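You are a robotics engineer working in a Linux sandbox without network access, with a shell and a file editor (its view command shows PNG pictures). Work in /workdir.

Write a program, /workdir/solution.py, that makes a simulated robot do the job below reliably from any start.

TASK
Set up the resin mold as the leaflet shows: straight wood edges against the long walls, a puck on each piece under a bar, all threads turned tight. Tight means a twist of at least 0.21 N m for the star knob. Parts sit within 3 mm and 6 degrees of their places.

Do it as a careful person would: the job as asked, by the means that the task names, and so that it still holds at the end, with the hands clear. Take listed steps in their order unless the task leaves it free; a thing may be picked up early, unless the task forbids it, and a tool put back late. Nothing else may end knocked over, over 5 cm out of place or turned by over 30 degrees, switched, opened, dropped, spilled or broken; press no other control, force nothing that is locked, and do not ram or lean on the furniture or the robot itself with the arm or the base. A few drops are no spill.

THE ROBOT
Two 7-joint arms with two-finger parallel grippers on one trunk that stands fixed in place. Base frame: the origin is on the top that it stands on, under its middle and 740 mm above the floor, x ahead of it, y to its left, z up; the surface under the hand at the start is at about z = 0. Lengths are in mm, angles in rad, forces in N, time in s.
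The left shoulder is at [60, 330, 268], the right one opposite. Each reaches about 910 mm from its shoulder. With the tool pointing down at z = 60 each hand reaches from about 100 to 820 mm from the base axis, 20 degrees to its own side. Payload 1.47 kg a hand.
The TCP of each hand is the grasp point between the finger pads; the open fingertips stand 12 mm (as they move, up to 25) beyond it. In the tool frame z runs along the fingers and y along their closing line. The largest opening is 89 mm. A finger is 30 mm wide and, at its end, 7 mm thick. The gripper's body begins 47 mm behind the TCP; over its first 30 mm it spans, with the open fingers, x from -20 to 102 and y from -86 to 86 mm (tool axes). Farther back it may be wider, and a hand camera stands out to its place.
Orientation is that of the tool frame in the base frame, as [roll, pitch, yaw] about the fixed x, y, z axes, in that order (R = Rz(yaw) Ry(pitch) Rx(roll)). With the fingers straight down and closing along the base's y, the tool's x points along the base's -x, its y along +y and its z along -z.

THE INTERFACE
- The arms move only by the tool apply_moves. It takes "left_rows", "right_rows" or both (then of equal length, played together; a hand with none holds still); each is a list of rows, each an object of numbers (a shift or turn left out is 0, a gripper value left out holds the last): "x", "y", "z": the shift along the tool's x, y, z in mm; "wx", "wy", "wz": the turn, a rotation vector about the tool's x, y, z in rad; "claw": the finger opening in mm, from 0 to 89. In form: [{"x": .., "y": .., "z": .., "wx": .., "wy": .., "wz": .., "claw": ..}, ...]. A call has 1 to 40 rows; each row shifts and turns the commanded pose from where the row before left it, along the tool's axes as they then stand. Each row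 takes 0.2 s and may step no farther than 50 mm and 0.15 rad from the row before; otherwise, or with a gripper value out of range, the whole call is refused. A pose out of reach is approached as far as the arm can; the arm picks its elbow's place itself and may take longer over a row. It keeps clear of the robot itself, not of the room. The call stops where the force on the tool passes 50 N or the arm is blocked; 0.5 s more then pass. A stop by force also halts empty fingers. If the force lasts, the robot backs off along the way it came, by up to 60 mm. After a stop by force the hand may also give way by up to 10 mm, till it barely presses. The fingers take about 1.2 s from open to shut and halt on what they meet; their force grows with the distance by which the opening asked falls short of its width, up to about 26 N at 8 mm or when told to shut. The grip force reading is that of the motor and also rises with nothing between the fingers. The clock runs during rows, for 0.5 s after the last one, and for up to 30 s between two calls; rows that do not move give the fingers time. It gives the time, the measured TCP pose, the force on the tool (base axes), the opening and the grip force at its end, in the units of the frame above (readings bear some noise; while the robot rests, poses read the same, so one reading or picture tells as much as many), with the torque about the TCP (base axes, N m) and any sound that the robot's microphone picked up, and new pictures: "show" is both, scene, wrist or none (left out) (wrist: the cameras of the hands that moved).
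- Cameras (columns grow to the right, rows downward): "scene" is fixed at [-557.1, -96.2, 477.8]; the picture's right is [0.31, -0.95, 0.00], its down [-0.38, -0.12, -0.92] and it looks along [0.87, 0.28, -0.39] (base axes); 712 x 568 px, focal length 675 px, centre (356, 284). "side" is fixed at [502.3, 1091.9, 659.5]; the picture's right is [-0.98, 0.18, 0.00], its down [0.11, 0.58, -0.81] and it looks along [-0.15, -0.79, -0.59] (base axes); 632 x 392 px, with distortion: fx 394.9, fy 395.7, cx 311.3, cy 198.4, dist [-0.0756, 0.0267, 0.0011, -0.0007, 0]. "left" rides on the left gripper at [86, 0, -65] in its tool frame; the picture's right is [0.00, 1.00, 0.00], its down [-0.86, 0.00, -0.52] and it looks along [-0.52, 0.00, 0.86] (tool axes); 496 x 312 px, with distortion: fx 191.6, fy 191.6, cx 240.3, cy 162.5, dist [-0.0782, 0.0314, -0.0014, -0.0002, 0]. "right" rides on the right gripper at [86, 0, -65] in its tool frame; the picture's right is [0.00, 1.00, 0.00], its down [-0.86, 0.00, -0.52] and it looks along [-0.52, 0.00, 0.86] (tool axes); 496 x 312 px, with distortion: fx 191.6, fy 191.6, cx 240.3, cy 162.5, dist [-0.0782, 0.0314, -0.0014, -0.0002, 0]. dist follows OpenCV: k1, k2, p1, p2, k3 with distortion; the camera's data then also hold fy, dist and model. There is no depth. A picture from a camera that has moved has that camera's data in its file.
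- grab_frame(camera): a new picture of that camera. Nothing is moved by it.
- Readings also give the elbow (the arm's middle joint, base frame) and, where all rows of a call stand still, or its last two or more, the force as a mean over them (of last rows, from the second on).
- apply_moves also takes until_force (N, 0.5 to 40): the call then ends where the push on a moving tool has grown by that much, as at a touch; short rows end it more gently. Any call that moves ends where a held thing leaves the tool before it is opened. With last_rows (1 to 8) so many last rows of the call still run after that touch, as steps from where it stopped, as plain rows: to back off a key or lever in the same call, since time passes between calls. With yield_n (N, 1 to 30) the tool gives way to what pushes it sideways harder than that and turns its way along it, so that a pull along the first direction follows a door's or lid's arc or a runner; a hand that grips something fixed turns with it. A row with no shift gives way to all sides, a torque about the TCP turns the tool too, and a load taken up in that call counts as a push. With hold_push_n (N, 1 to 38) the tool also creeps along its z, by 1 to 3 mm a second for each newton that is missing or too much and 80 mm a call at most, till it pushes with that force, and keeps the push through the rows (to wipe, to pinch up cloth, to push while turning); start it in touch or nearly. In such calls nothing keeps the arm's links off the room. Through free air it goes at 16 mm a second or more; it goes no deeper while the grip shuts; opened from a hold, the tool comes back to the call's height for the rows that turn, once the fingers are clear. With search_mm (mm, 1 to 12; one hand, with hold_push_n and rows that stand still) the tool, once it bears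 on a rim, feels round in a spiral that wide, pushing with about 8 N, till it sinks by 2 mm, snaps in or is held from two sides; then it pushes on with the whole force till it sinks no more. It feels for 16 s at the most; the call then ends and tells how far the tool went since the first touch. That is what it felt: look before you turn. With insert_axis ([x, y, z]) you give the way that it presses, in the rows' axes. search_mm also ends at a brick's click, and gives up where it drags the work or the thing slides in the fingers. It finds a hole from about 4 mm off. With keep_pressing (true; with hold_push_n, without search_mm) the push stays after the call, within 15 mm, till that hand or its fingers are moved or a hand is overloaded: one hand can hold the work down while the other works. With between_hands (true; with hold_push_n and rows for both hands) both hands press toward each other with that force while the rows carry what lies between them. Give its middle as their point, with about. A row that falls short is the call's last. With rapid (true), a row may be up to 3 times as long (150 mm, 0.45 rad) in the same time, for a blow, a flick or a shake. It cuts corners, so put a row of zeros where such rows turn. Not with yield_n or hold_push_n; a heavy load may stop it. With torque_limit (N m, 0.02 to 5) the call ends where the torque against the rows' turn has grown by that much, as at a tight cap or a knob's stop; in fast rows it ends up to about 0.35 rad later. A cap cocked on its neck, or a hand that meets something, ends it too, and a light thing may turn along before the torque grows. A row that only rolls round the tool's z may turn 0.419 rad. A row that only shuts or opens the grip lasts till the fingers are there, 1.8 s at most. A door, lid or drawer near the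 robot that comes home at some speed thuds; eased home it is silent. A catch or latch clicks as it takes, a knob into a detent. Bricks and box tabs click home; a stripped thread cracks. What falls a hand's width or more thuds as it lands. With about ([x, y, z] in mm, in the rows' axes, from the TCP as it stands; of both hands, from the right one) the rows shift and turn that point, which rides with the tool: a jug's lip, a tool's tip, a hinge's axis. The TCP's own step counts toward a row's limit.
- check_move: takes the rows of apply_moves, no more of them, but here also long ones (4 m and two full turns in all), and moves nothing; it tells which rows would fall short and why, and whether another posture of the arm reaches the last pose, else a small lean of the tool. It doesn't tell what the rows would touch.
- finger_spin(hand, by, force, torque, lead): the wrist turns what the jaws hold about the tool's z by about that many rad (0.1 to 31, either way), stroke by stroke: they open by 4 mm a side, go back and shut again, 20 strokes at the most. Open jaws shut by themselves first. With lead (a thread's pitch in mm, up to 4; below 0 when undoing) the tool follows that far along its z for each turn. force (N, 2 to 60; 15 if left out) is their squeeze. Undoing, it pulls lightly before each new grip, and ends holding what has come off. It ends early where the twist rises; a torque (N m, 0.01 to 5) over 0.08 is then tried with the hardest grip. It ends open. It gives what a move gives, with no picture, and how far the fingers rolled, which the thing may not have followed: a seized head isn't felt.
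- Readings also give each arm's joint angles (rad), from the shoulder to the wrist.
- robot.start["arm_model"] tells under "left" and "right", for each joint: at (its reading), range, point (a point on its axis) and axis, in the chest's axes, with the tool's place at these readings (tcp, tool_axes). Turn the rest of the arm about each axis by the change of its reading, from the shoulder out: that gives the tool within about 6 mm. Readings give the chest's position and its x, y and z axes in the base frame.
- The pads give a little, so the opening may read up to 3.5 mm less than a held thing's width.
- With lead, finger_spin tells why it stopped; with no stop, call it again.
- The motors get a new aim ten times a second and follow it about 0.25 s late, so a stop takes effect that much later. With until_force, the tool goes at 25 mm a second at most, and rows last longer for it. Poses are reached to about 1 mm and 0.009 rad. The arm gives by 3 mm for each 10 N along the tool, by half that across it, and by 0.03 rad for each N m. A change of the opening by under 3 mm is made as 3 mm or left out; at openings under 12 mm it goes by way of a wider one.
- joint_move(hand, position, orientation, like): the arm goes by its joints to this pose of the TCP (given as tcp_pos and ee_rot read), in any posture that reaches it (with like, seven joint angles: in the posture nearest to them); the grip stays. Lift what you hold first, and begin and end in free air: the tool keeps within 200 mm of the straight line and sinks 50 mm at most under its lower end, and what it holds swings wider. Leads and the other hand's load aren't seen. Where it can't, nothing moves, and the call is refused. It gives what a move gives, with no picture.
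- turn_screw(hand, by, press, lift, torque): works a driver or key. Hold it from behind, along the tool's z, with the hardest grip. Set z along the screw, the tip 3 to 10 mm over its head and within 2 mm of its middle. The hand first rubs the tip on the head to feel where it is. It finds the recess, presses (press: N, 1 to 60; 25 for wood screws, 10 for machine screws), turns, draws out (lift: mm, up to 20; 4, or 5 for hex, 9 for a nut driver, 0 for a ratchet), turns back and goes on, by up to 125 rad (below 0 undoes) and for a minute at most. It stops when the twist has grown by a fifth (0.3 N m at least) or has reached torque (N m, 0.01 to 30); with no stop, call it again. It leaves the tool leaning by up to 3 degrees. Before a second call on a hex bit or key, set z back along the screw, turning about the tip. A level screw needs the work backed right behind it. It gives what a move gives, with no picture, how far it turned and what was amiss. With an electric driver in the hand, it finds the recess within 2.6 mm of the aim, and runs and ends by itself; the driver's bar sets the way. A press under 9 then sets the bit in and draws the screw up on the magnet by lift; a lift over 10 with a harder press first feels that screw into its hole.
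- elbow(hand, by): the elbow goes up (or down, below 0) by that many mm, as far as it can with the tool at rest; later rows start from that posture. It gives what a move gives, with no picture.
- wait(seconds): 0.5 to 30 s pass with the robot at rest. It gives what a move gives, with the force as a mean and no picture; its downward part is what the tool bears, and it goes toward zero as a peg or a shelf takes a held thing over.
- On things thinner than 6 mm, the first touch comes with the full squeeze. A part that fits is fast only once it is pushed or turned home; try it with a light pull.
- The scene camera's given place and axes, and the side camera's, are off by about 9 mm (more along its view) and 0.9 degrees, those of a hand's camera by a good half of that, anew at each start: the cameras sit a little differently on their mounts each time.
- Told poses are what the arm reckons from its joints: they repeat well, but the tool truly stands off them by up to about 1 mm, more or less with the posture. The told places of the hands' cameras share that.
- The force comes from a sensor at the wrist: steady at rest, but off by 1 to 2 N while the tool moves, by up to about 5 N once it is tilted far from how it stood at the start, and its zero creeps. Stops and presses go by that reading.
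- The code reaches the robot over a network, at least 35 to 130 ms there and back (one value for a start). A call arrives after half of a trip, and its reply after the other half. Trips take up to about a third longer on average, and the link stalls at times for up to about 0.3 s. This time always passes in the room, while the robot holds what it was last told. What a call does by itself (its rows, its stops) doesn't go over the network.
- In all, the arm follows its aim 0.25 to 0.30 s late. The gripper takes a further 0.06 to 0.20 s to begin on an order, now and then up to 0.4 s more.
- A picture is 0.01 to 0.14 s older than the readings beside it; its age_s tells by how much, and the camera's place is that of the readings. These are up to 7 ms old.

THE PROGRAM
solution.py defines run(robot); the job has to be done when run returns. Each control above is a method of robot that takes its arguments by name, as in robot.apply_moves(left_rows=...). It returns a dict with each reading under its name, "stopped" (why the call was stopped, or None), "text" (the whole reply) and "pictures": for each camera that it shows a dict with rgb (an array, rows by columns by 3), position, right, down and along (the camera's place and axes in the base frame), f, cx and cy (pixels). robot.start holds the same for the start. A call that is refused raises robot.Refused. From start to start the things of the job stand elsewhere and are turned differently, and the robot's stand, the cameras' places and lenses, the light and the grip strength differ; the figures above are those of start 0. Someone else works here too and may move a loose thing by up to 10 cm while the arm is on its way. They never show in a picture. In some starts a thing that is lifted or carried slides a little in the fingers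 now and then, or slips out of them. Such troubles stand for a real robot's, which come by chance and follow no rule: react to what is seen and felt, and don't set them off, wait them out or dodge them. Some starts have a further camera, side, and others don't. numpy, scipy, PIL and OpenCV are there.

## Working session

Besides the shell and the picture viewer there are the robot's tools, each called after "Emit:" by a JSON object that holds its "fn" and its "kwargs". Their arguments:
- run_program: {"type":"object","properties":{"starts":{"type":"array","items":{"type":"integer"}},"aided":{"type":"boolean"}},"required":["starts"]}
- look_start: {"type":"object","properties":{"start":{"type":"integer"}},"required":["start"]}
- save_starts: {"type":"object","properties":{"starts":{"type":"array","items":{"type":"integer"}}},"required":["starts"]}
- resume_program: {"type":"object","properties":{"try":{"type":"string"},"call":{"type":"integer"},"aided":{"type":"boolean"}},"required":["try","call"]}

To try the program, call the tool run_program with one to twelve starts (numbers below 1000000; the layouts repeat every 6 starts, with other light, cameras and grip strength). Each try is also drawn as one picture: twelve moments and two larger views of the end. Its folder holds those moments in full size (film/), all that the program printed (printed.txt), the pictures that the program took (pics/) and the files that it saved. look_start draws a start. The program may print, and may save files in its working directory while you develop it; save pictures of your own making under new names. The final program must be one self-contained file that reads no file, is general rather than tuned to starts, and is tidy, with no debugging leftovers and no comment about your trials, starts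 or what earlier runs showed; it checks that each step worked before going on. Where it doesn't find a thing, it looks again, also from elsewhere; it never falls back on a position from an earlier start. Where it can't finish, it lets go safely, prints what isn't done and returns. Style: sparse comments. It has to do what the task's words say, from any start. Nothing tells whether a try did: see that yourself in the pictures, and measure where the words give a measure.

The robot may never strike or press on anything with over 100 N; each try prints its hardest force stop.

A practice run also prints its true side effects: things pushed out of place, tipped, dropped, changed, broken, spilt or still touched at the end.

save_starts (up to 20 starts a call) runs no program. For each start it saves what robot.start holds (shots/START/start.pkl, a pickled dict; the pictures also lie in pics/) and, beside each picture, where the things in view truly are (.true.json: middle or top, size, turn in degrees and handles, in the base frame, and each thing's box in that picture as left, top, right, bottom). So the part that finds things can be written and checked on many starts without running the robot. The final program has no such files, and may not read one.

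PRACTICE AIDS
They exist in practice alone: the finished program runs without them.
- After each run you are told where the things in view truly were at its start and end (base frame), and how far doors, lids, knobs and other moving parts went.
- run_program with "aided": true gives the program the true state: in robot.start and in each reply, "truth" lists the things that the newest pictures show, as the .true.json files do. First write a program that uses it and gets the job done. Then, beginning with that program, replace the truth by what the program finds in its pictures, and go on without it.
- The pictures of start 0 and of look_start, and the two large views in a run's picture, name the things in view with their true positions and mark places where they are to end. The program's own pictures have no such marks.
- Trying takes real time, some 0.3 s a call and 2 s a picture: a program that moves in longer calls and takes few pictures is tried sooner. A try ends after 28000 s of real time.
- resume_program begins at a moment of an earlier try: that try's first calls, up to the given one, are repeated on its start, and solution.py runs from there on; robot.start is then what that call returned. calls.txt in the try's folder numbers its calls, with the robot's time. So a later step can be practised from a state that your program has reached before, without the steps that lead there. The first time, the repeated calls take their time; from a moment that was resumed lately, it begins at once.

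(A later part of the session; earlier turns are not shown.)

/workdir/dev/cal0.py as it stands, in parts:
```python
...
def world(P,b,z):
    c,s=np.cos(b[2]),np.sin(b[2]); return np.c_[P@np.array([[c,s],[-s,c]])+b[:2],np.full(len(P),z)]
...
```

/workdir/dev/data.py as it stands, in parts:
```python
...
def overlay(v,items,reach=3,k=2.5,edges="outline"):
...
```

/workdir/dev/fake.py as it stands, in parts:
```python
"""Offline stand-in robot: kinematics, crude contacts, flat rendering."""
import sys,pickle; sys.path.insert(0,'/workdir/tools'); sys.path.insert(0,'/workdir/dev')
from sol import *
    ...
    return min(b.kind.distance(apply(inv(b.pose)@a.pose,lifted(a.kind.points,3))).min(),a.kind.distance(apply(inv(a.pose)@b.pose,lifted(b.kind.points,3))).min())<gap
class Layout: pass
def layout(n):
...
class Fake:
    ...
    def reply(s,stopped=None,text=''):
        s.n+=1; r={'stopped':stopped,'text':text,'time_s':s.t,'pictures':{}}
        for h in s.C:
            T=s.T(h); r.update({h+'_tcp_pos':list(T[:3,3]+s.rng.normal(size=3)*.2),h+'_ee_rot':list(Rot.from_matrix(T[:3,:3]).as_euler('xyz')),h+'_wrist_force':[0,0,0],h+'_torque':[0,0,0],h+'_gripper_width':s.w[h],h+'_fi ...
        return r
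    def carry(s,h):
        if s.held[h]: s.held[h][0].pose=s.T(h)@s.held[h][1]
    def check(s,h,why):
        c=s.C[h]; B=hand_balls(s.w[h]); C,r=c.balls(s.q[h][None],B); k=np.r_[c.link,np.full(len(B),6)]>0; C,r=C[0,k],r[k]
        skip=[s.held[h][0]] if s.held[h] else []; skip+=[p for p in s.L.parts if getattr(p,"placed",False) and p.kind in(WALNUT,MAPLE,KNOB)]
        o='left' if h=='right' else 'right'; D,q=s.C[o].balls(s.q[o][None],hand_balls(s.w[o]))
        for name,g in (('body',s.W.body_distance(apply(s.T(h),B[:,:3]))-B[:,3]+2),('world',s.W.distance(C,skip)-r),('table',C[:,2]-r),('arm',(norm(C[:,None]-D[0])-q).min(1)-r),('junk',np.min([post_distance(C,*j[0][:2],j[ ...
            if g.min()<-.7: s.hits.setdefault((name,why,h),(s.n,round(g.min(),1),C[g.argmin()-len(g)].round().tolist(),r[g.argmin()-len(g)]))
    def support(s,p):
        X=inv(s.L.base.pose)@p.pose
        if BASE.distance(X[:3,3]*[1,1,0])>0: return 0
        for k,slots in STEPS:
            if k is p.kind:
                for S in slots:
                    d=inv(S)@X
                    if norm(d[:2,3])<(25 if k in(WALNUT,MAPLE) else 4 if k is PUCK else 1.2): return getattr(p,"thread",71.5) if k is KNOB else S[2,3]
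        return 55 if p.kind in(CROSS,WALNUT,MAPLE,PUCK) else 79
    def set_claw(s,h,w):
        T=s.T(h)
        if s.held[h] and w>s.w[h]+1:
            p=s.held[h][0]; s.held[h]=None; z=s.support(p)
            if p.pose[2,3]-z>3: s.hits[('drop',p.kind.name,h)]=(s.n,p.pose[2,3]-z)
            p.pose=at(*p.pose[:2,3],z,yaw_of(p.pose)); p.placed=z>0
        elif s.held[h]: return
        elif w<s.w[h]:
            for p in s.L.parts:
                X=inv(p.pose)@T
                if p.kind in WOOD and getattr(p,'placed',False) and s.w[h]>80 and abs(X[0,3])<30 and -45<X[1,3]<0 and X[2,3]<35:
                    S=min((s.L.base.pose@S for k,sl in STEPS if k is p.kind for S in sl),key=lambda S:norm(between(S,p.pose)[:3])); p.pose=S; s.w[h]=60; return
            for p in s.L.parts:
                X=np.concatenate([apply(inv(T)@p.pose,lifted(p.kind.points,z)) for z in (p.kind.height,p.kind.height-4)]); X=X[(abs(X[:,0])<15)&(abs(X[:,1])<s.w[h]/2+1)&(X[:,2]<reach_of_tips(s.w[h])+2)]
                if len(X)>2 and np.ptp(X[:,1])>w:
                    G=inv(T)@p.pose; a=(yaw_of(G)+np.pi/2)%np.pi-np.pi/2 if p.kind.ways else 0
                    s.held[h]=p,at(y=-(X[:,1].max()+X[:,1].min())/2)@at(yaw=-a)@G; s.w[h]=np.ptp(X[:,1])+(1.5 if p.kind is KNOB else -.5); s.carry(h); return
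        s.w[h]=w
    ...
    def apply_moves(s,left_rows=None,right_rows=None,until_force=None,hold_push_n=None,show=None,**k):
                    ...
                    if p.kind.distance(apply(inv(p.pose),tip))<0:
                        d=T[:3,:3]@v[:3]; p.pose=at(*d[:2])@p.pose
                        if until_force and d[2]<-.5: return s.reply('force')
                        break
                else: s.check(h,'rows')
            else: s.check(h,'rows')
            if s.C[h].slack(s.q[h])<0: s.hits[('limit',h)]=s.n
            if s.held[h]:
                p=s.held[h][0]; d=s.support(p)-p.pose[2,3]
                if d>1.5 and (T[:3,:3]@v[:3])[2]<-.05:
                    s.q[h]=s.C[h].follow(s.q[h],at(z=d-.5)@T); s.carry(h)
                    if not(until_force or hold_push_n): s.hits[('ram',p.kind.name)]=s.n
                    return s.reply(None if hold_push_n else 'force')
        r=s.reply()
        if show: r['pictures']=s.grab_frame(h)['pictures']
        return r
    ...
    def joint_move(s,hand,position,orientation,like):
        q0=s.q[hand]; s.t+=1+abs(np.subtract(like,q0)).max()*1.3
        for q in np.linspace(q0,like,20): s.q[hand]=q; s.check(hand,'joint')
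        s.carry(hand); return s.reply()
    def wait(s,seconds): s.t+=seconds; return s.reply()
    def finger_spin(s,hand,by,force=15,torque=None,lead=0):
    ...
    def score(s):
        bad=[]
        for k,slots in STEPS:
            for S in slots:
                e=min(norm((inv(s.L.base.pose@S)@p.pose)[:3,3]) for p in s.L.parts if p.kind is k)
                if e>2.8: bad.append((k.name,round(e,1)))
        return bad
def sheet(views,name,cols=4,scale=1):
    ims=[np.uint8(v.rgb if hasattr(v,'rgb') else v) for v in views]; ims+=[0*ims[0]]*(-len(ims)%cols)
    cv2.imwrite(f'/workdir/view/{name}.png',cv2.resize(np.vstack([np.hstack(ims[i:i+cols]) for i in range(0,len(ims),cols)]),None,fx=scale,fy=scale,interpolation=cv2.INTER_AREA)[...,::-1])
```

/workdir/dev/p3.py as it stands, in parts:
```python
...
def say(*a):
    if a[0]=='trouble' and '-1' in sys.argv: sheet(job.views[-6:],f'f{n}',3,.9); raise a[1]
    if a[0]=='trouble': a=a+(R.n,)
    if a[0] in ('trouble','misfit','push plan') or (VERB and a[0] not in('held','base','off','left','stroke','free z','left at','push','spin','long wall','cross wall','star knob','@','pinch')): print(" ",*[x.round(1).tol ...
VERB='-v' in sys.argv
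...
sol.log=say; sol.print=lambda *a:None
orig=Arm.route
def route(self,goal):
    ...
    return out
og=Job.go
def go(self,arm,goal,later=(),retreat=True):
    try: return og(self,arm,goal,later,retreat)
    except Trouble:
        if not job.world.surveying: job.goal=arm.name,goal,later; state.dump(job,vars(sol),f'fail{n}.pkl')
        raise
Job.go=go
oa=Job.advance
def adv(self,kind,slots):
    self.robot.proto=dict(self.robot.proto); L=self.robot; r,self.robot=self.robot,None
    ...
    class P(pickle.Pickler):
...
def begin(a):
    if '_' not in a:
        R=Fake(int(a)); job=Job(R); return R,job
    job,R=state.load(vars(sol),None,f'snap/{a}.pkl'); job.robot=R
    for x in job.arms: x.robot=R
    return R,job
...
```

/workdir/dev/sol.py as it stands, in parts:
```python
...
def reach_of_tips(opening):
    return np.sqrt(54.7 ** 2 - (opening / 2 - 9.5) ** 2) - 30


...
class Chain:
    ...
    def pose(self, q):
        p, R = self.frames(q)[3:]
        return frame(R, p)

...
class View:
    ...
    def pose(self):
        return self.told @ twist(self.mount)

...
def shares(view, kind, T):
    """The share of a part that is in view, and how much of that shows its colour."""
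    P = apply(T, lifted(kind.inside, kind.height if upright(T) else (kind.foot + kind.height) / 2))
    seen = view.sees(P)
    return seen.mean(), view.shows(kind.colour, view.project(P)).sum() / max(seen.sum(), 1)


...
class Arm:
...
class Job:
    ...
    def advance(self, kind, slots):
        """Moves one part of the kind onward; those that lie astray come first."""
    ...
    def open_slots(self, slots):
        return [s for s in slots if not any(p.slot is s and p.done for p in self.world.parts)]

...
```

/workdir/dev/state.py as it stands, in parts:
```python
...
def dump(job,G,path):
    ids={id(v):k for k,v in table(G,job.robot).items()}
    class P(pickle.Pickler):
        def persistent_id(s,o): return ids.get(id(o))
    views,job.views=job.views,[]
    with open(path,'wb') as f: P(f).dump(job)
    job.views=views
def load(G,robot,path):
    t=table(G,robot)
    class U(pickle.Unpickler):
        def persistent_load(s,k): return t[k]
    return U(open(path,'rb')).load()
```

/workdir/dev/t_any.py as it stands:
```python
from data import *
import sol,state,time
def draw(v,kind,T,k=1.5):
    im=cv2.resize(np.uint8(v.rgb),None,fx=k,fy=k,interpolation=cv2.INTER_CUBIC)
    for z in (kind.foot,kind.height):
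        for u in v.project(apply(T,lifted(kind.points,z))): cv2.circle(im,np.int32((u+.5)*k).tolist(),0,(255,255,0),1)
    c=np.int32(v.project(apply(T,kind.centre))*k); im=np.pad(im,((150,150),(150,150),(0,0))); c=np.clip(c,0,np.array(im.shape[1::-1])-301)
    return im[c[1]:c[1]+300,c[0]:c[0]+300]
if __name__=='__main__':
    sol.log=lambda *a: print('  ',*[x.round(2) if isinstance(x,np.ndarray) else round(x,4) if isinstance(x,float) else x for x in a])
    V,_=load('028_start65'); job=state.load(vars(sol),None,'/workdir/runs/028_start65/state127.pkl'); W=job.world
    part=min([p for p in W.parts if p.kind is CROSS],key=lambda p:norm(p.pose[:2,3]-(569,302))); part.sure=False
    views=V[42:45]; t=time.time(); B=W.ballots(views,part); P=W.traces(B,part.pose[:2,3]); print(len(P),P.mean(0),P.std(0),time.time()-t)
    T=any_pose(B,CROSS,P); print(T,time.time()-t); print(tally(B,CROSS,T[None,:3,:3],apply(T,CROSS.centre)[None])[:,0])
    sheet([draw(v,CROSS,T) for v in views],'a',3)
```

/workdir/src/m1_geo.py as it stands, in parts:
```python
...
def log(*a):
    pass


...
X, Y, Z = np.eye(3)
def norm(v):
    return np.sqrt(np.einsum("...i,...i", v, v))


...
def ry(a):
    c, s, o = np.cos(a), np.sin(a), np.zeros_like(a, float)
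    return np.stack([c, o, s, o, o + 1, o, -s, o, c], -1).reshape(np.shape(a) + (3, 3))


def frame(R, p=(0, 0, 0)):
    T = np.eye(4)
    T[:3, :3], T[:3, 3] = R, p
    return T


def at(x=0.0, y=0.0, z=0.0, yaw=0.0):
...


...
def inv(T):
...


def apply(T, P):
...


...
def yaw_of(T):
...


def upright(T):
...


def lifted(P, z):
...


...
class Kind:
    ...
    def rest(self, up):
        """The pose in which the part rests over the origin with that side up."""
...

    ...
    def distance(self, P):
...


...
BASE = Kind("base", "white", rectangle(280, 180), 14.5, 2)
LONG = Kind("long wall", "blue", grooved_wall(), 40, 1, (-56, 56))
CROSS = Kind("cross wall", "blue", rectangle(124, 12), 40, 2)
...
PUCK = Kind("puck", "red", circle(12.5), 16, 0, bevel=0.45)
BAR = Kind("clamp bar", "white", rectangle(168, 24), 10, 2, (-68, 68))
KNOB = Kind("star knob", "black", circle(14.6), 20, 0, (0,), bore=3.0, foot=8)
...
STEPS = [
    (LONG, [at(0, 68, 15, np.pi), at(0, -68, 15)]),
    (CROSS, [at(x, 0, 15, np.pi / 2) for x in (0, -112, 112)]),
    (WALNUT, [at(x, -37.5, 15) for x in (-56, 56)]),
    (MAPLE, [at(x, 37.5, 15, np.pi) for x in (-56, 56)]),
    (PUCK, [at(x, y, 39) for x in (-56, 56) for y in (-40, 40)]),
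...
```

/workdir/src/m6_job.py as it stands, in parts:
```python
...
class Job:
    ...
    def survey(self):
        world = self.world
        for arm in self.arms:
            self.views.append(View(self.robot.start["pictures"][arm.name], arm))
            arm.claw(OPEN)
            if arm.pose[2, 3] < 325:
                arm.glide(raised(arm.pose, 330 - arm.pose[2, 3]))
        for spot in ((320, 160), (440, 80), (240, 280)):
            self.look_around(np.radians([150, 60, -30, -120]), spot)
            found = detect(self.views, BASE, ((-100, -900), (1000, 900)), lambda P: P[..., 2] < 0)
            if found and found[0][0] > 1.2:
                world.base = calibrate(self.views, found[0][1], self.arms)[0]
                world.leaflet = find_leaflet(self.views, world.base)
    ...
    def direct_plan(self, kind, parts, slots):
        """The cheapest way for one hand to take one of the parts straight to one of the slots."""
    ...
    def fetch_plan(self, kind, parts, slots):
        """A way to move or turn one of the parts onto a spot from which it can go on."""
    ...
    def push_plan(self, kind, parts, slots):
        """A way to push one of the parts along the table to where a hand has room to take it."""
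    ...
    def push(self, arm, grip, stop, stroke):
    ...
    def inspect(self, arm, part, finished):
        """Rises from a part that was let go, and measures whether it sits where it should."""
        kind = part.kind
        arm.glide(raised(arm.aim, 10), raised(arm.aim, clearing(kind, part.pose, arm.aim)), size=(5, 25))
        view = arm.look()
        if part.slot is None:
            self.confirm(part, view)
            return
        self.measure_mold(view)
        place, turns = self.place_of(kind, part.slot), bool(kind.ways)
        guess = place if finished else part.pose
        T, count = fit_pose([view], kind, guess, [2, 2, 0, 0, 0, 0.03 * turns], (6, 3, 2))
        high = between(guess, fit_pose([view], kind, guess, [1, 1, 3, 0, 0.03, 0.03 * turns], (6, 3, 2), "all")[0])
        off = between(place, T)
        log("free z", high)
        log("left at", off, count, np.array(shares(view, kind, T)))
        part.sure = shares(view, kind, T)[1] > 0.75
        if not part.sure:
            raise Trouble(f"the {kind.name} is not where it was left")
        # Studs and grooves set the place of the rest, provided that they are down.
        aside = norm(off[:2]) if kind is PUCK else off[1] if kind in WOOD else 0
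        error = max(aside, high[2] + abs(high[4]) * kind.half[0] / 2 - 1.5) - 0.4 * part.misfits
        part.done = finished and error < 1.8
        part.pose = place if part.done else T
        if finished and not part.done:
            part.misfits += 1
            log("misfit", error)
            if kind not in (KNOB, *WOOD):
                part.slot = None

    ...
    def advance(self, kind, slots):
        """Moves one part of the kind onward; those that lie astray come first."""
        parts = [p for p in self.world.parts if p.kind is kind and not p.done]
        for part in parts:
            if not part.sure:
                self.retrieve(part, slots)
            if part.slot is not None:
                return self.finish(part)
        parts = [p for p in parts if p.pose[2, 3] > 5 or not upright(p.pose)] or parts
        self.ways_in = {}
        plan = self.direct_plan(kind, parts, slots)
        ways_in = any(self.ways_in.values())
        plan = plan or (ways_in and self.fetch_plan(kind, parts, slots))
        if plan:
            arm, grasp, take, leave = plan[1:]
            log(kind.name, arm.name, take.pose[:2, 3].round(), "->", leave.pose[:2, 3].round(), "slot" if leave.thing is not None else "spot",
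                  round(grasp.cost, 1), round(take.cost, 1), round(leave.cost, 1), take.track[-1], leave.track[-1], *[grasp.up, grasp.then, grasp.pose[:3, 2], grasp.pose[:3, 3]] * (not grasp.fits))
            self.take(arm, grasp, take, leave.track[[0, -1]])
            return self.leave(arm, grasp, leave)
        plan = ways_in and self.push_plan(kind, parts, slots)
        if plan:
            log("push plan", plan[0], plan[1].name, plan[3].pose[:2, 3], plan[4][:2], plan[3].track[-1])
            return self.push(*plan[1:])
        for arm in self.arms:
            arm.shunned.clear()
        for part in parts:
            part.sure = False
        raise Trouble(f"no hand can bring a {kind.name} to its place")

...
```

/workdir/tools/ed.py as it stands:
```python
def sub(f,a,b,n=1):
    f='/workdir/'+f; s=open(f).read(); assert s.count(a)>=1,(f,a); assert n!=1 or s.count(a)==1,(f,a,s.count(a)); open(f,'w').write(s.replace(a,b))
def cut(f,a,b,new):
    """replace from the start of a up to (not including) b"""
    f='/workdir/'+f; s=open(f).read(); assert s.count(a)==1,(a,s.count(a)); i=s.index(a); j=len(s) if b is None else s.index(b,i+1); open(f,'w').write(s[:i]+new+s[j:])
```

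```bash
cd /workdir && cat > /tmp/e3.py <<'EOF'
import sys; sys.path.insert(0,'/workdir/tools')
from ed import *
f='src/m6_job.py'
cut(f,"        parts = [p for p in parts if p.pose[2, 3] > 5 or not","        for arm in self.arms:\n            arm.shunned.clear()\n        for part in parts",'''        astray = [p for p in parts if p.pose[2, 3] > 5 or not upright(p.pose)]
        groups = [group for group in (astray, [p for p in parts if p not in astray]) if group]
        for group in groups:
            self.ways_in = {}
            plan = self.direct_plan(kind, group, slots)
            if not plan and any(self.ways_in.values()):
                plan = self.fetch_plan(kind, group, slots)
            if plan:
                arm, grasp, take, leave = plan[1:]
                log(kind.name, arm.name, take.pose[:2, 3].round(), "->", leave.pose[:2, 3].round(), "slot" if leave.thing is not None else "spot",
                      round(grasp.cost, 1), round(take.cost, 1), round(leave.cost, 1), take.track[-1], leave.track[-1], *[grasp.up, grasp.then, grasp.pose[:3, 2], grasp.pose[:3, 3]] * (not grasp.fits))
                self.take(arm, grasp, take, leave.track[[0, -1]])
                return self.leave(arm, grasp, leave)
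        plan = any(self.ways_in.values()) and self.push_plan(kind, parts, slots)
        if plan:
            log("push plan", plan[0], plan[1].name, plan[3].pose[:2, 3], plan[4][:2], plan[3].track[-1])
            return self.push(*plan[1:])
''')
sub(f,'part.sure = shares(view, kind, T)[1] > 0.75','part.sure = kind is KNOB or shares(view, kind, T)[1] > 0.75')

f='dev/fake.py'
sub(f,'''            p=s.held[h][0]; s.held[h]=None; z=s.support(p)
            if p.pose[2,3]-z>3: s.hits[('drop',p.kind.name,h)]=(s.n,p.pose[2,3]-z)
            p.pose=at(*p.pose[:2,3],z,yaw_of(p.pose)); p.placed=z>0
''','''            p=s.held[h][0]; s.held[h]=None; z=s.support(p); k=p.kind
            if bottom(p)-z>3: s.hits[('drop',p.kind.name,h)]=(s.n,bottom(p)-z)
            i=abs(p.pose[2,:3]).argmax(); up=np.eye(3)[i]*np.sign(p.pose[2,i])
            if not k.ways and i<2: p.pose=p.pose@at(yaw=np.arctan2(p.pose[2,1],p.pose[2,0])); up=X_
            if p.pose[2,:3]@up<.99: s.hits[('askew',k.name)]=(s.n,p.pose[2,:3]@up)
            R=k.rest(up); c=apply(p.pose,k.centre); p.pose=at(*c[:2],z,yaw_of(p.pose@inv(R)))@R; p.placed=z>0
            if k.reversible and up[2]<0: p.pose=p.pose@frame(ry(np.pi),2*k.centre)
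''')
sub(f,'class Layout: pass','''X_=np.eye(3)[0]
def bottom(p): return apply(p.pose,p.kind.skin)[:,2].min()
class Layout: pass''')
sub(f,'''                X=np.concatenate([apply(inv(T)@p.pose,lifted(p.kind.points,z)) for z in (p.kind.height,p.kind.height-4)]); X=X[(abs(X[:,0])<15)&(abs(X[:,1])<s.w[h]/2+1)&(X[:,2]<reach_of_tips(s.w[h])+2)]
''','''                X=apply(inv(T)@p.pose,p.kind.skin); X=X[(abs(X[:,0])<15)&(abs(X[:,1])<s.w[h]/2+1)&(X[:,2]<reach_of_tips(s.w[h])+2)]
''')
sub(f,'''G=inv(T)@p.pose; a=(yaw_of(G)+np.pi/2)%np.pi-np.pi/2 if p.kind.ways else 0
''','''G=inv(T)@p.pose; i=abs(G[1,:3]).argmax(); v=G[:3,i]*np.sign(G[1,i]); a=-np.arctan2(v[0],v[1]) if p.kind.ways else 0
''')
sub(f,"p=s.held[h][0]; d=s.support(p)-p.pose[2,3]","p=s.held[h][0]; d=s.support(p)-bottom(p)")
sub(f,"if BASE.distance(X[:3,3]*[1,1,0])>0: return 0","if BASE.distance(apply(X,p.kind.centre)*[1,1,0])>0: return 0")
sub(f,'''        for q in np.linspace(q0,like,20): s.q[hand]=q; s.check(hand,'joint')
''','''        fall=s.rng.integers(20) if s.held[hand] and s.trouble and s.rng.random()<s.trouble and not getattr(s.held[hand][0],'fell',0) else -1
        for i,q in enumerate(np.linspace(q0,like,20)):
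            s.q[hand]=q; s.carry(hand); s.check(hand,'joint')
            if s.held[hand]:
                p=s.held[hand][0]; P=apply(p.pose,p.kind.skin[:200]); g=min(s.W.distance(P,[p]).min(),P[:,2].min())
                if g<1: s.hits.setdefault(('held',p.kind.name),(s.n,g))
            if i==fall and s.drop(hand): return s.reply('the held thing left the tool')
''')
sub(f,'''    def wait(s,''','''    def drop(s,h):
        p=s.held[h][0]; k=p.kind; was=p.pose; c=apply(was,k.centre)
        ups={LONG:[Y,-Y],CROSS:[Y],BAR:[Z],PUCK:[X_],KNOB:[X_,-Z]}.get(k,[Y,-Z,-Z])+[Z]; up=ups[s.rng.integers(len(ups))]
        for _ in range(200):
            p.pose=at(*c[:2]+s.rng.normal(size=2)*45,0,s.rng.uniform(0,7))@k.rest(up); P=apply(p.pose,k.skin[:300])
            if s.W.distance(P,[p]).min()>1 and apply(inv(s.L.table),P)[:,1].min()>s.L.front:
                s.held[h]=None; s.w[h]=0.; p.fell=1; p.placed=False; print('  DROP',k.name,up+0,apply(p.pose,k.centre).round(),round(yaw_of(p.pose),2),s.n); return True
        p.pose=was
    def wait(s,''')
sub(f,"e=min(norm((inv(s.L.base.pose@S)@p.pose)[:3,3]) for p in s.L.parts if p.kind is k)","e=min(norm((inv(s.L.base.pose@S)@p.pose)[:3,3]) for p in s.L.parts if p.kind is k)+0")
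f='dev/p3.py'
cut(f,'orig=Arm.route','oa=Job.advance','''og=Job.go
def go(self,arm,goal,later=(),retreat=True):
    try: return og(self,arm,goal,later,retreat)
    except Trouble:
        if job.world.fixtures: job.goal=arm.name,goal,later; state.dump(job,vars(sol),f'fail{n}.pkl')
        raise
Job.go=go
DROP=float(([a[2:] for a in sys.argv if a[:2]=='-d'] or [0])[0])
''')
sub(f,'R=Fake(int(a));','R=Fake(int(a),DROP);')
sub(f,"sheet(job.views[-6:],f'f{n}',3,.9); raise a[1]","raise a[1]")
sub(f,"if a[0] in ('trouble','misfit','push plan')","if a[0] in ('trouble','misfit','push plan','found') or (len(a)>5 and isinstance(a[5],str) and a[5]=='spot' and DROP)")
EOF
python /tmp/e3.py && python tools/build.py && cd dev && rm -f snap/* && (OMP_NUM_THREADS=1 timeout 560 python -u p3.py 0 1 3 > a.log 2>&1 & OMP_NUM_THREADS=1 timeout 560 python -u p3.py -d0.3 2 > b.log 2>&1; wait; cat a.log b.log | cut -c1-250)
```

```text
2055 lines
  push plan 4.0888660495756035 right [139.1, 280.7] [-67.0, -71.5] [1.4, 0.4, 0.0, 1.9, 0.4, 0.7, 1.8]
  found walnut piece [82.5, 220.9, 12.0] [0.0, 0.0, 1.0] -2.321237697849626 [1.2, 0.0, 0.0]
  trouble the puck is not where it was left 332
  found puck [381.5, 136.1, 64.9] [0.7, -0.0, 0.7] 1.855269822304461 [0.5, 0.0, 0.0]
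  trouble the puck is not where it was 346
/workdir/dev/sol.py:739: RuntimeWarning: divide by zero encountered in scalar divide
  log("free", votes / flat_votes, differs)
  found puck [189.1, 388.5, 127.4] [0.9, -0.0, 0.5] -1.250078132082542 [0.2, 0.0, 0.0]
  found puck [183.4, 559.9, 83.3] [0.4, -0.0, 0.9] 2.34094194706283 [0.8, 0.0, 0.0]
  trouble the puck is not where it was 362
  found puck [150.4, 603.6, 74.1] [0.5, 0.0, 0.9] 2.498548537367533 [1.7, 0.0, 0.1]
  trouble the puck is not where it was 380
  found puck [202.2, 515.3, 159.0] [0.9, 0.0, 0.5] 1.4234363791702638 [2.3, 0.1, 0.3]
  trouble the puck is not where it was 398
  found puck [-5.2, 493.7, 8.0] [0.0, 0.0, 1.0] 0.800703010084803 [1.1, 0.0, 0.0]
  trouble the puck is not where it was left 432
  found puck [221.6, 278.4, 134.8] [0.9, 0.0, 0.4] -1.6794374908966054 [0.7, 0.0, 0.0]
  trouble the puck is not where it was 448
  found puck [3.3, 462.2, 8.0] [0.0, 0.0, 1.0] 0.6523320677295481 [0.9, 0.0, 0.0]
  trouble the puck is not where it was left 488
  found puck [40.2, 109.9, 131.5] [0.9, -0.0, 0.4] -2.6103263147868625 [1.5, 0.0, 0.0]
  trouble the puck is not where it was 529
  found puck [-229.0, 150.5, 129.0] [0.8, 0.0, 0.6] 2.4408746931801364 [1.0, 0.0, 0.0]
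  trouble the puck is not where it was 549
  found puck [-444.7, -73.0, 101.4] [1.0, 0.0, 0.2] -2.258157508331858 [1.1, 0.0, 0.0]
  trouble the puck is not where it was 581
  found puck [-442.9, -23.6, 100.9] [1.0, -0.0, 0.2] -2.493531180772177 [1.5, 0.0, 0.0]
  trouble the puck is not where it was 624
  found puck [-429.3, -31.3, 115.7] [0.9, -0.0, 0.5] -2.3107534727302173 [1.1, 0.0, 0.0]
  trouble the puck is not where it was 672
  found puck [-356.3, -27.9, 161.1] [0.7, 0.0, 0.7] -2.0729660873523295 [2.4, 0.0, 0.0]
  trouble the puck is not where it was 714
  found puck [-271.9, 192.3, 160.9] [0.6, -0.0, 0.8] -1.0682604674078087 [6.7, 0.0, 0.1]
  trouble the puck is not where it was 746
  found puck [-410.9, -15.1, 92.6] [1.0, 0.0, 0.1] -1.5870487163661988 [0.8, 0.0, 0.0]
  trouble the puck is not where it was 771
  found puck [-452.7, -92.1, 93.4] [1.0, -0.0, 0.0] -2.340044171206751 [1.1, 0.0, 0.0]
  trouble the puck is not where it was left 823
  found puck [218.4, 266.4, 136.4] [0.8, -0.0, 0.6] -1.3970639915078187 [0.7, 0.0, 0.0]
  trouble the puck is not where it was 841
  found puck [-30.9, 440.2, 8.0] [0.0, 0.0, 1.0] 0.11117351258638751 [0.8, 0.0, 0.0]
  trouble the puck is not where it was 864
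  found puck [-233.4, 78.7, 208.0] [0.5, 0.0, 0.9] 1.602785717198201 [23.8, 0.0, 0.7]
  trouble the puck is not where it was 890
  found puck [-258.6, 96.5, 208.4] [0.8, -0.0, 0.6] 2.0017103274506134 [2.3, 0.0, 0.0]
  trouble the puck is not where it was 917
  found puck [-273.7, 98.6, 228.9] [0.6, -0.0, 0.8] -2.538513426810076 [3.5, 0.0, 0.1]
  DROP long wall [0. 0. 1.] [464. 438.  20.] 0.52 79
  trouble the long wall slipped out 80
  found long wall [464.4, 438.1, 20.0] [0.0, 0.0, 1.0] -2.617402494164899 [1.0, 0.0, 0.0]
  trouble the long wall lies the other way round 94
  DROP cross wall [0. 1. 0.] [532. 358.   6.] 0.58 144
  trouble the cross wall slipped out 145
  found cross wall [532.2, 357.3, 6.0] [0.0, -1.0, 0.0] 0.5812922230447848 [1.4, 0.0, 0.0]
  cross wall left [521.0, 374.0] -> [567.0, 380.0] spot 2.7 1.9 1.9 [-0.2, 0.7, 0.0, 1.7, 0.2, 1.3, 0.3] [-0.9, 0.5, 0.4, 2.2, 1.2, 1.0, -2.5] [0.0, 1.0, 0.0] [1.0, 0.0, 0.0] [-0.5, -0.9, 0.0] [4.8, 24.0, 20.0]
  cross wall left [567.0, 380.0] -> [550.0, 370.0] spot 2.0 2.1 4.8 [0.3, 0.2, -0.4, 2.5, -1.2, 0.2, -1.5] [-0.9, 0.8, 0.3, 2.4, -1.1, -0.9, -0.2] [1.0, 0.0, 0.0] [0.0, 0.0, 1.0] [-0.9, 0.0, -0.5] [17.8, 0.0, 32.3]
  DROP walnut piece [0. 0. 1.] [149. 178.  12.] 2.23 237
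  trouble the walnut piece slipped out 238
  found walnut piece [148.9, 178.1, 12.0] [0.0, 0.0, 1.0] 2.233411086173911 [1.2, 0.0, 0.0]
  DROP walnut piece [0. 1. 0.] [ 82. 121.  20.] -1.43 300
  trouble the walnut piece slipped out 301
  found walnut piece [82.3, 120.8, 20.5] [0.0, 1.0, 0.0] -1.4290245268482256 [1.0, 0.0, 0.0]
  walnut piece left [94.0, 122.0] -> [100.0, 142.0] spot 1.1 4.1 3.5 [1.3, 0.0, 0.2, 2.7, 0.0, 1.0, 0.0] [0.6, -0.5, 1.8, 2.9, -0.3, 0.9, 2.5] [0.0, 1.0, 0.0] [1.0, 0.0, 0.0] [-0.5, -0.9, 0.0] [5.3, 10.3, 12.0]
  walnut piece left [100.0, 142.0] -> [70.0, 130.0] spot 1.2 2.5 3.8 [1.4, -0.1, 0.1, 2.7, -0.1, 1.1, -0.1] [2.5, -0.8, -2.0, 2.7, -0.1, 1.0, -2.3] [1.0, 0.0, 0.0] [0.0, 0.0, 1.0] [-0.9, 0.0, -0.5] [8.3, -0.3, 26.8]
  maple piece left [83.0, -69.0] -> [130.0, 40.0] spot 5.0 2.5 2.3 [0.8, 0.1, 0.3, 2.7, 1.6, 0.6, -2.6] [0.1, 0.7, 1.0, 2.2, -0.2, 1.2, -2.4] [0.0, 0.0, 1.0] [0.0, 0.0, 1.0] [0.7, 0.0, -0.7] [-50.1, -0.2, 38.5]
  DROP maple piece [ 0.  0. -1.] [164.  56.  12.] 1.61 421
  trouble the maple piece slipped out 422
  found maple piece [163.6, 55.9, 12.0] [0.0, 0.0, -1.0] 1.614563630603181 [1.2, 0.0, 0.0]
  maple piece left [164.0, 56.0] -> [170.0, 64.0] spot 2.6 1.7 4.1 [1.4, 0.2, -0.1, 2.5, -0.1, 1.0, -0.2] [-0.2, 1.3, 1.2, 2.0, -0.5, 1.7, -2.1] [-0.0, -0.0, -1.0] [-1.0, -0.0, -0.0] [0.5, 0.0, 0.9] [9.8, -0.9, -6.1]
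  maple piece right [170.0, 64.0] -> [160.0, 100.0] spot 0.5 2.3 3.1 [0.9, 0.7, 0.9, 2.0, -1.0, 1.6, -0.3] [1.0, 0.7, 0.7, 1.9, -1.0, 1.5, 2.8] [-1.0, -0.0, -0.0] [0.0, 0.0, 1.0] [0.7, 0.0, -0.7] [-6.8, -0.1, 29.3]
  trouble the maple piece is not where it was 464
  found maple piece [160.4, 70.2, 49.0] [-1.0, 0.0, 0.0] 0.0 [1.0, 0.0, 0.0]
  maple piece right [171.0, 64.0] -> [160.0, 100.0] spot 0.5 2.2 3.0 [0.9, 0.7, 0.9, 2.0, -1.0, 1.6, -0.3] [1.0, 0.7, 0.7, 1.9, -1.0, 1.5, 2.8] [-1.0, -0.0, -0.0] [0.0, 0.0, 1.0] [0.7, 0.0, -0.7] [-6.8, -0.1, 29.3]
  trouble the maple piece is not where it was 487
  found maple piece [160.4, 70.2, 49.0] [-1.0, 0.0, 0.0] 0.0 [1.0, 0.0, 0.0]
  maple piece right [171.0, 64.0] -> [160.0, 100.0] spot 0.5 2.2 3.0 [0.9, 0.7, 0.9, 2.0, -1.0, 1.6, -0.3] [1.0, 0.7, 0.7, 1.9, -1.0, 1.5, 2.8] [-1.0, -0.0, -0.0] [0.0, 0.0, 1.0] [0.7, 0.0, -0.7] [-6.8, -0.1, 29.3]
  trouble the maple piece is not where it was 509
  found maple piece [160.4, 70.3, 49.0] [-1.0, 0.0, 0.0] 0.0 [1.0, 0.0, 0.0]
  maple piece right [171.0, 64.0] -> [160.0, 100.0] spot 0.5 2.2 3.0 [0.9, 0.7, 0.9, 2.0, -1.0, 1.6, -0.3] [1.0, 0.7, 0.7, 1.9, -1.0, 1.5, 2.8] [-1.0, -0.0, -0.0] [0.0, 0.0, 1.0] [0.7, 0.0, -0.7] [-6.8, -0.1, 29.3]
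  trouble the maple piece is not where it was 531
  found maple piece [160.4, 70.2, 49.0] [-1.0, 0.0, 0.0] 0.0 [1.0, 0.0, 0.0]
  maple piece right [171.0, 64.0] -> [160.0, 100.0] spot 0.5 2.2 3.0 [0.9, 0.7, 0.9, 2.0, -1.0, 1.6, -0.3] [1.0, 0.7, 0.7, 1.9, -1.0, 1.5, 2.8] [-1.0, -0.0, -0.0] [0.0, 0.0, 1.0] [0.7, 0.0, -0.7] [-6.8, -0.1, 29.3]
  trouble the maple piece is not where it was 553
  found maple piece [160.5, 70.2, 49.0] [-1.0, 0.0, 0.0] 0.0 [1.0, 0.0, 0.0]
  maple piece right [171.0, 64.0] -> [160.0, 100.0] spot 0.5 2.2 3.0 [0.9, 0.7, 0.9, 2.0, -1.0, 1.6, -0.3] [1.0, 0.7, 0.7, 1.9, -1.0, 1.5, 2.8] [-1.0, -0.0, -0.0] [0.0, 0.0, 1.0] [0.7, 0.0, -0.7] [-6.8, -0.1, 29.3]
  trouble the maple piece is not where it was 575
  found maple piece [160.4, 70.2, 49.0] [-1.0, 0.0, 0.0] 0.0 [1.0, 0.0, 0.0]
  maple piece right [171.0, 64.0] -> [160.0, 100.0] spot 0.5 2.2 3.0 [0.9, 0.7, 0.9, 2.0, -1.0, 1.6, -0.3] [1.0, 0.7, 0.7, 1.9, -1.0, 1.5, 2.8] [-1.0, -0.0, -0.0] [0.0, 0.0, 1.0] [0.7, 0.0, -0.7] [-6.8, -0.1, 29.3]
  trouble the maple piece is not where it was 597
  found maple piece [160.4, 70.3, 49.0] [-1.0, 0.0, 0.0] 0.0 [1.0, 0.0, 0.0]
  maple piece right [171.0, 64.0] -> [160.0, 100.0] spot 0.5 2.2 3.0 [0.9, 0.7, 0.9, 2.0, -1.0, 1.6, -0.3] [1.0, 0.7, 0.7, 1.9, -1.0, 1.5, 2.8] [-1.0, -0.0, -0.0] [0.0, 0.0, 1.0] [0.7, 0.0, -0.7] [-6.8, -0.1, 29.3]
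  trouble the maple piece is not where it was 619
  found maple piece [160.4, 70.3, 49.0] [-1.0, 0.0, 0.0] 0.0 [1.0, 0.0, 0.0]
  maple piece right [171.0, 64.0] -> [160.0, 100.0] spot 0.5 2.2 3.0 [0.9, 0.7, 0.9, 2.0, -1.0, 1.6, -0.3] [1.0, 0.7, 0.7, 1.9, -1.0, 1.5, 2.8] [-1.0, -0.0, -0.0] [0.0, 0.0, 1.0] [0.7, 0.0, -0.7] [-6.8, -0.1, 29.3]
  trouble the maple piece is not where it was 641
  found maple piece [160.5, 70.2, 49.0] [-1.0, 0.0, 0.0] 0.0 [1.0, 0.0, 0.0]
  maple piece right [171.0, 64.0] -> [160.0, 100.0] spot 0.5 2.2 3.0 [0.9, 0.7, 0.9, 2.0, -1.0, 1.6, -0.3] [1.0, 0.7, 0.7, 1.9, -1.0, 1.5, 2.8] [-1.0, -0.0, -0.0] [0.0, 0.0, 1.0] [0.7, 0.0, -0.7] [-6.8, -0.1, 29.3]
  trouble the maple piece is not where it was 663
  found maple piece [160.4, 70.2, 49.0] [-1.0, 0.0, 0.0] 0.0 [1.0, 0.0, 0.0]
  maple piece right [171.0, 64.0] -> [160.0, 100.0] spot 0.5 2.2 3.0 [0.9, 0.7, 0.9, 2.0, -1.0, 1.6, -0.3] [1.0, 0.7, 0.7, 1.9, -1.0, 1.5, 2.8] [-1.0, -0.0, -0.0] [0.0, 0.0, 1.0] [0.7, 0.0, -0.7] [-6.8, -0.1, 29.3]
  trouble the maple piece is not where it was 685
  found maple piece [160.4, 70.3, 49.0] [-1.0, 0.0, 0.0] 0.0 [1.0, 0.0, 0.0]
  maple piece right [171.0, 64.0] -> [160.0, 100.0] spot 0.5 2.2 3.0 [0.9, 0.7, 0.9, 2.0, -1.0, 1.6, -0.3] [1.0, 0.7, 0.7, 1.9, -1.0, 1.5, 2.8] [-1.0, -0.0, -0.0] [0.0, 0.0, 1.0] [0.7, 0.0, -0.7] [-6.8, -0.1, 29.3]
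  trouble the maple piece is not where it was 707
TROUBLE a maple piece could not be fitted
2 t 1369 calls 707 pics 204 cpu 221 bad 11 hits {}
```

```bash
cd /workdir/dev && ls snap | tr '\n' ' '; cat > t_snap.py <<'EOF'
from t_any import *
import traceback
job,R=state.load(vars(sol),None,f'snap/{sys.argv[1]}.pkl'); job.robot=R
for x in job.arms: x.robot=R
V=[]; ol=Arm.look
def look(s): V.append(ol(s)); return V[-1]
Arm.look=look
for kind,slots in STEPS:
    if job.open_slots(slots): break
try: job.advance(kind,job.open_slots(slots))
except Trouble as e: print(e)
ims=[overlay(v,[(p.kind,p.pose) for p in job.world.parts if p.kind is kind],k=1.5) for v in V[-2:]]
sheet(ims,sys.argv[2],2)
EOF
```

```text
0_100.pkl 0_118.pkl 0_136.pkl 0_156.pkl 0_167.pkl 0_179.pkl 0_205.pkl 0_223.pkl 0_233.pkl 0_251.pkl 0_261.pkl 0_278.pkl 0_297.pkl 0_310.pkl 0_338.pkl 0_352.pkl 0_368.pkl 0_386.pkl 0_406.pkl 0_42.pkl 0_438.pkl 0_454.pkl 0_495.pkl 0_536.pkl 0_558.pkl 0_59.pkl 0_591.pkl 0_640.pkl 0_688.pkl 0_730.pkl 0_755.pkl 0_785.pkl 0_82.pkl 0_830.pkl 0_847.pkl 0_872.pkl 0_900.pkl 0_928.pkl 2_100.pkl 2_117.pkl 2_135.pkl 2_151.pkl 2_172.pkl 2_189.pkl 2_207.pkl 2_226.pkl 2_244.pkl 2_277.pkl 2_287.pkl 2_307.pkl 2_334.pkl 2_351.pkl 2_372.pkl 2_384.pkl 2_402.pkl 2_412.pkl 2_428.pkl 2_456.pkl 2_474.pkl 2_495.pkl 2_517.pkl 2_52.pkl 2_539.pkl 2_561.pkl 2_583.pkl 2_605.pkl 2_627.pkl 2_649.pkl 2_671.pkl 2_693.pkl 2_70.pkl 2_86.pkl 
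```

```bash
cd /workdir/dev && OMP_NUM_THREADS=1 python t_snap.py 2_495 a; OMP_NUM_THREADS=1 python t_snap.py 0_310 b; cd ..; python - <<'EOF'
import cv2,numpy as np
a,b=[cv2.imread(f'/workdir/view/{n}.png') for n in 'ab']; cv2.imwrite('/workdir/view/a.png',cv2.resize(np.vstack([a,b]),None,fx=.8,fy=.8))
EOF
```

```text
the maple piece is not where it was
the puck is not where it was left
```

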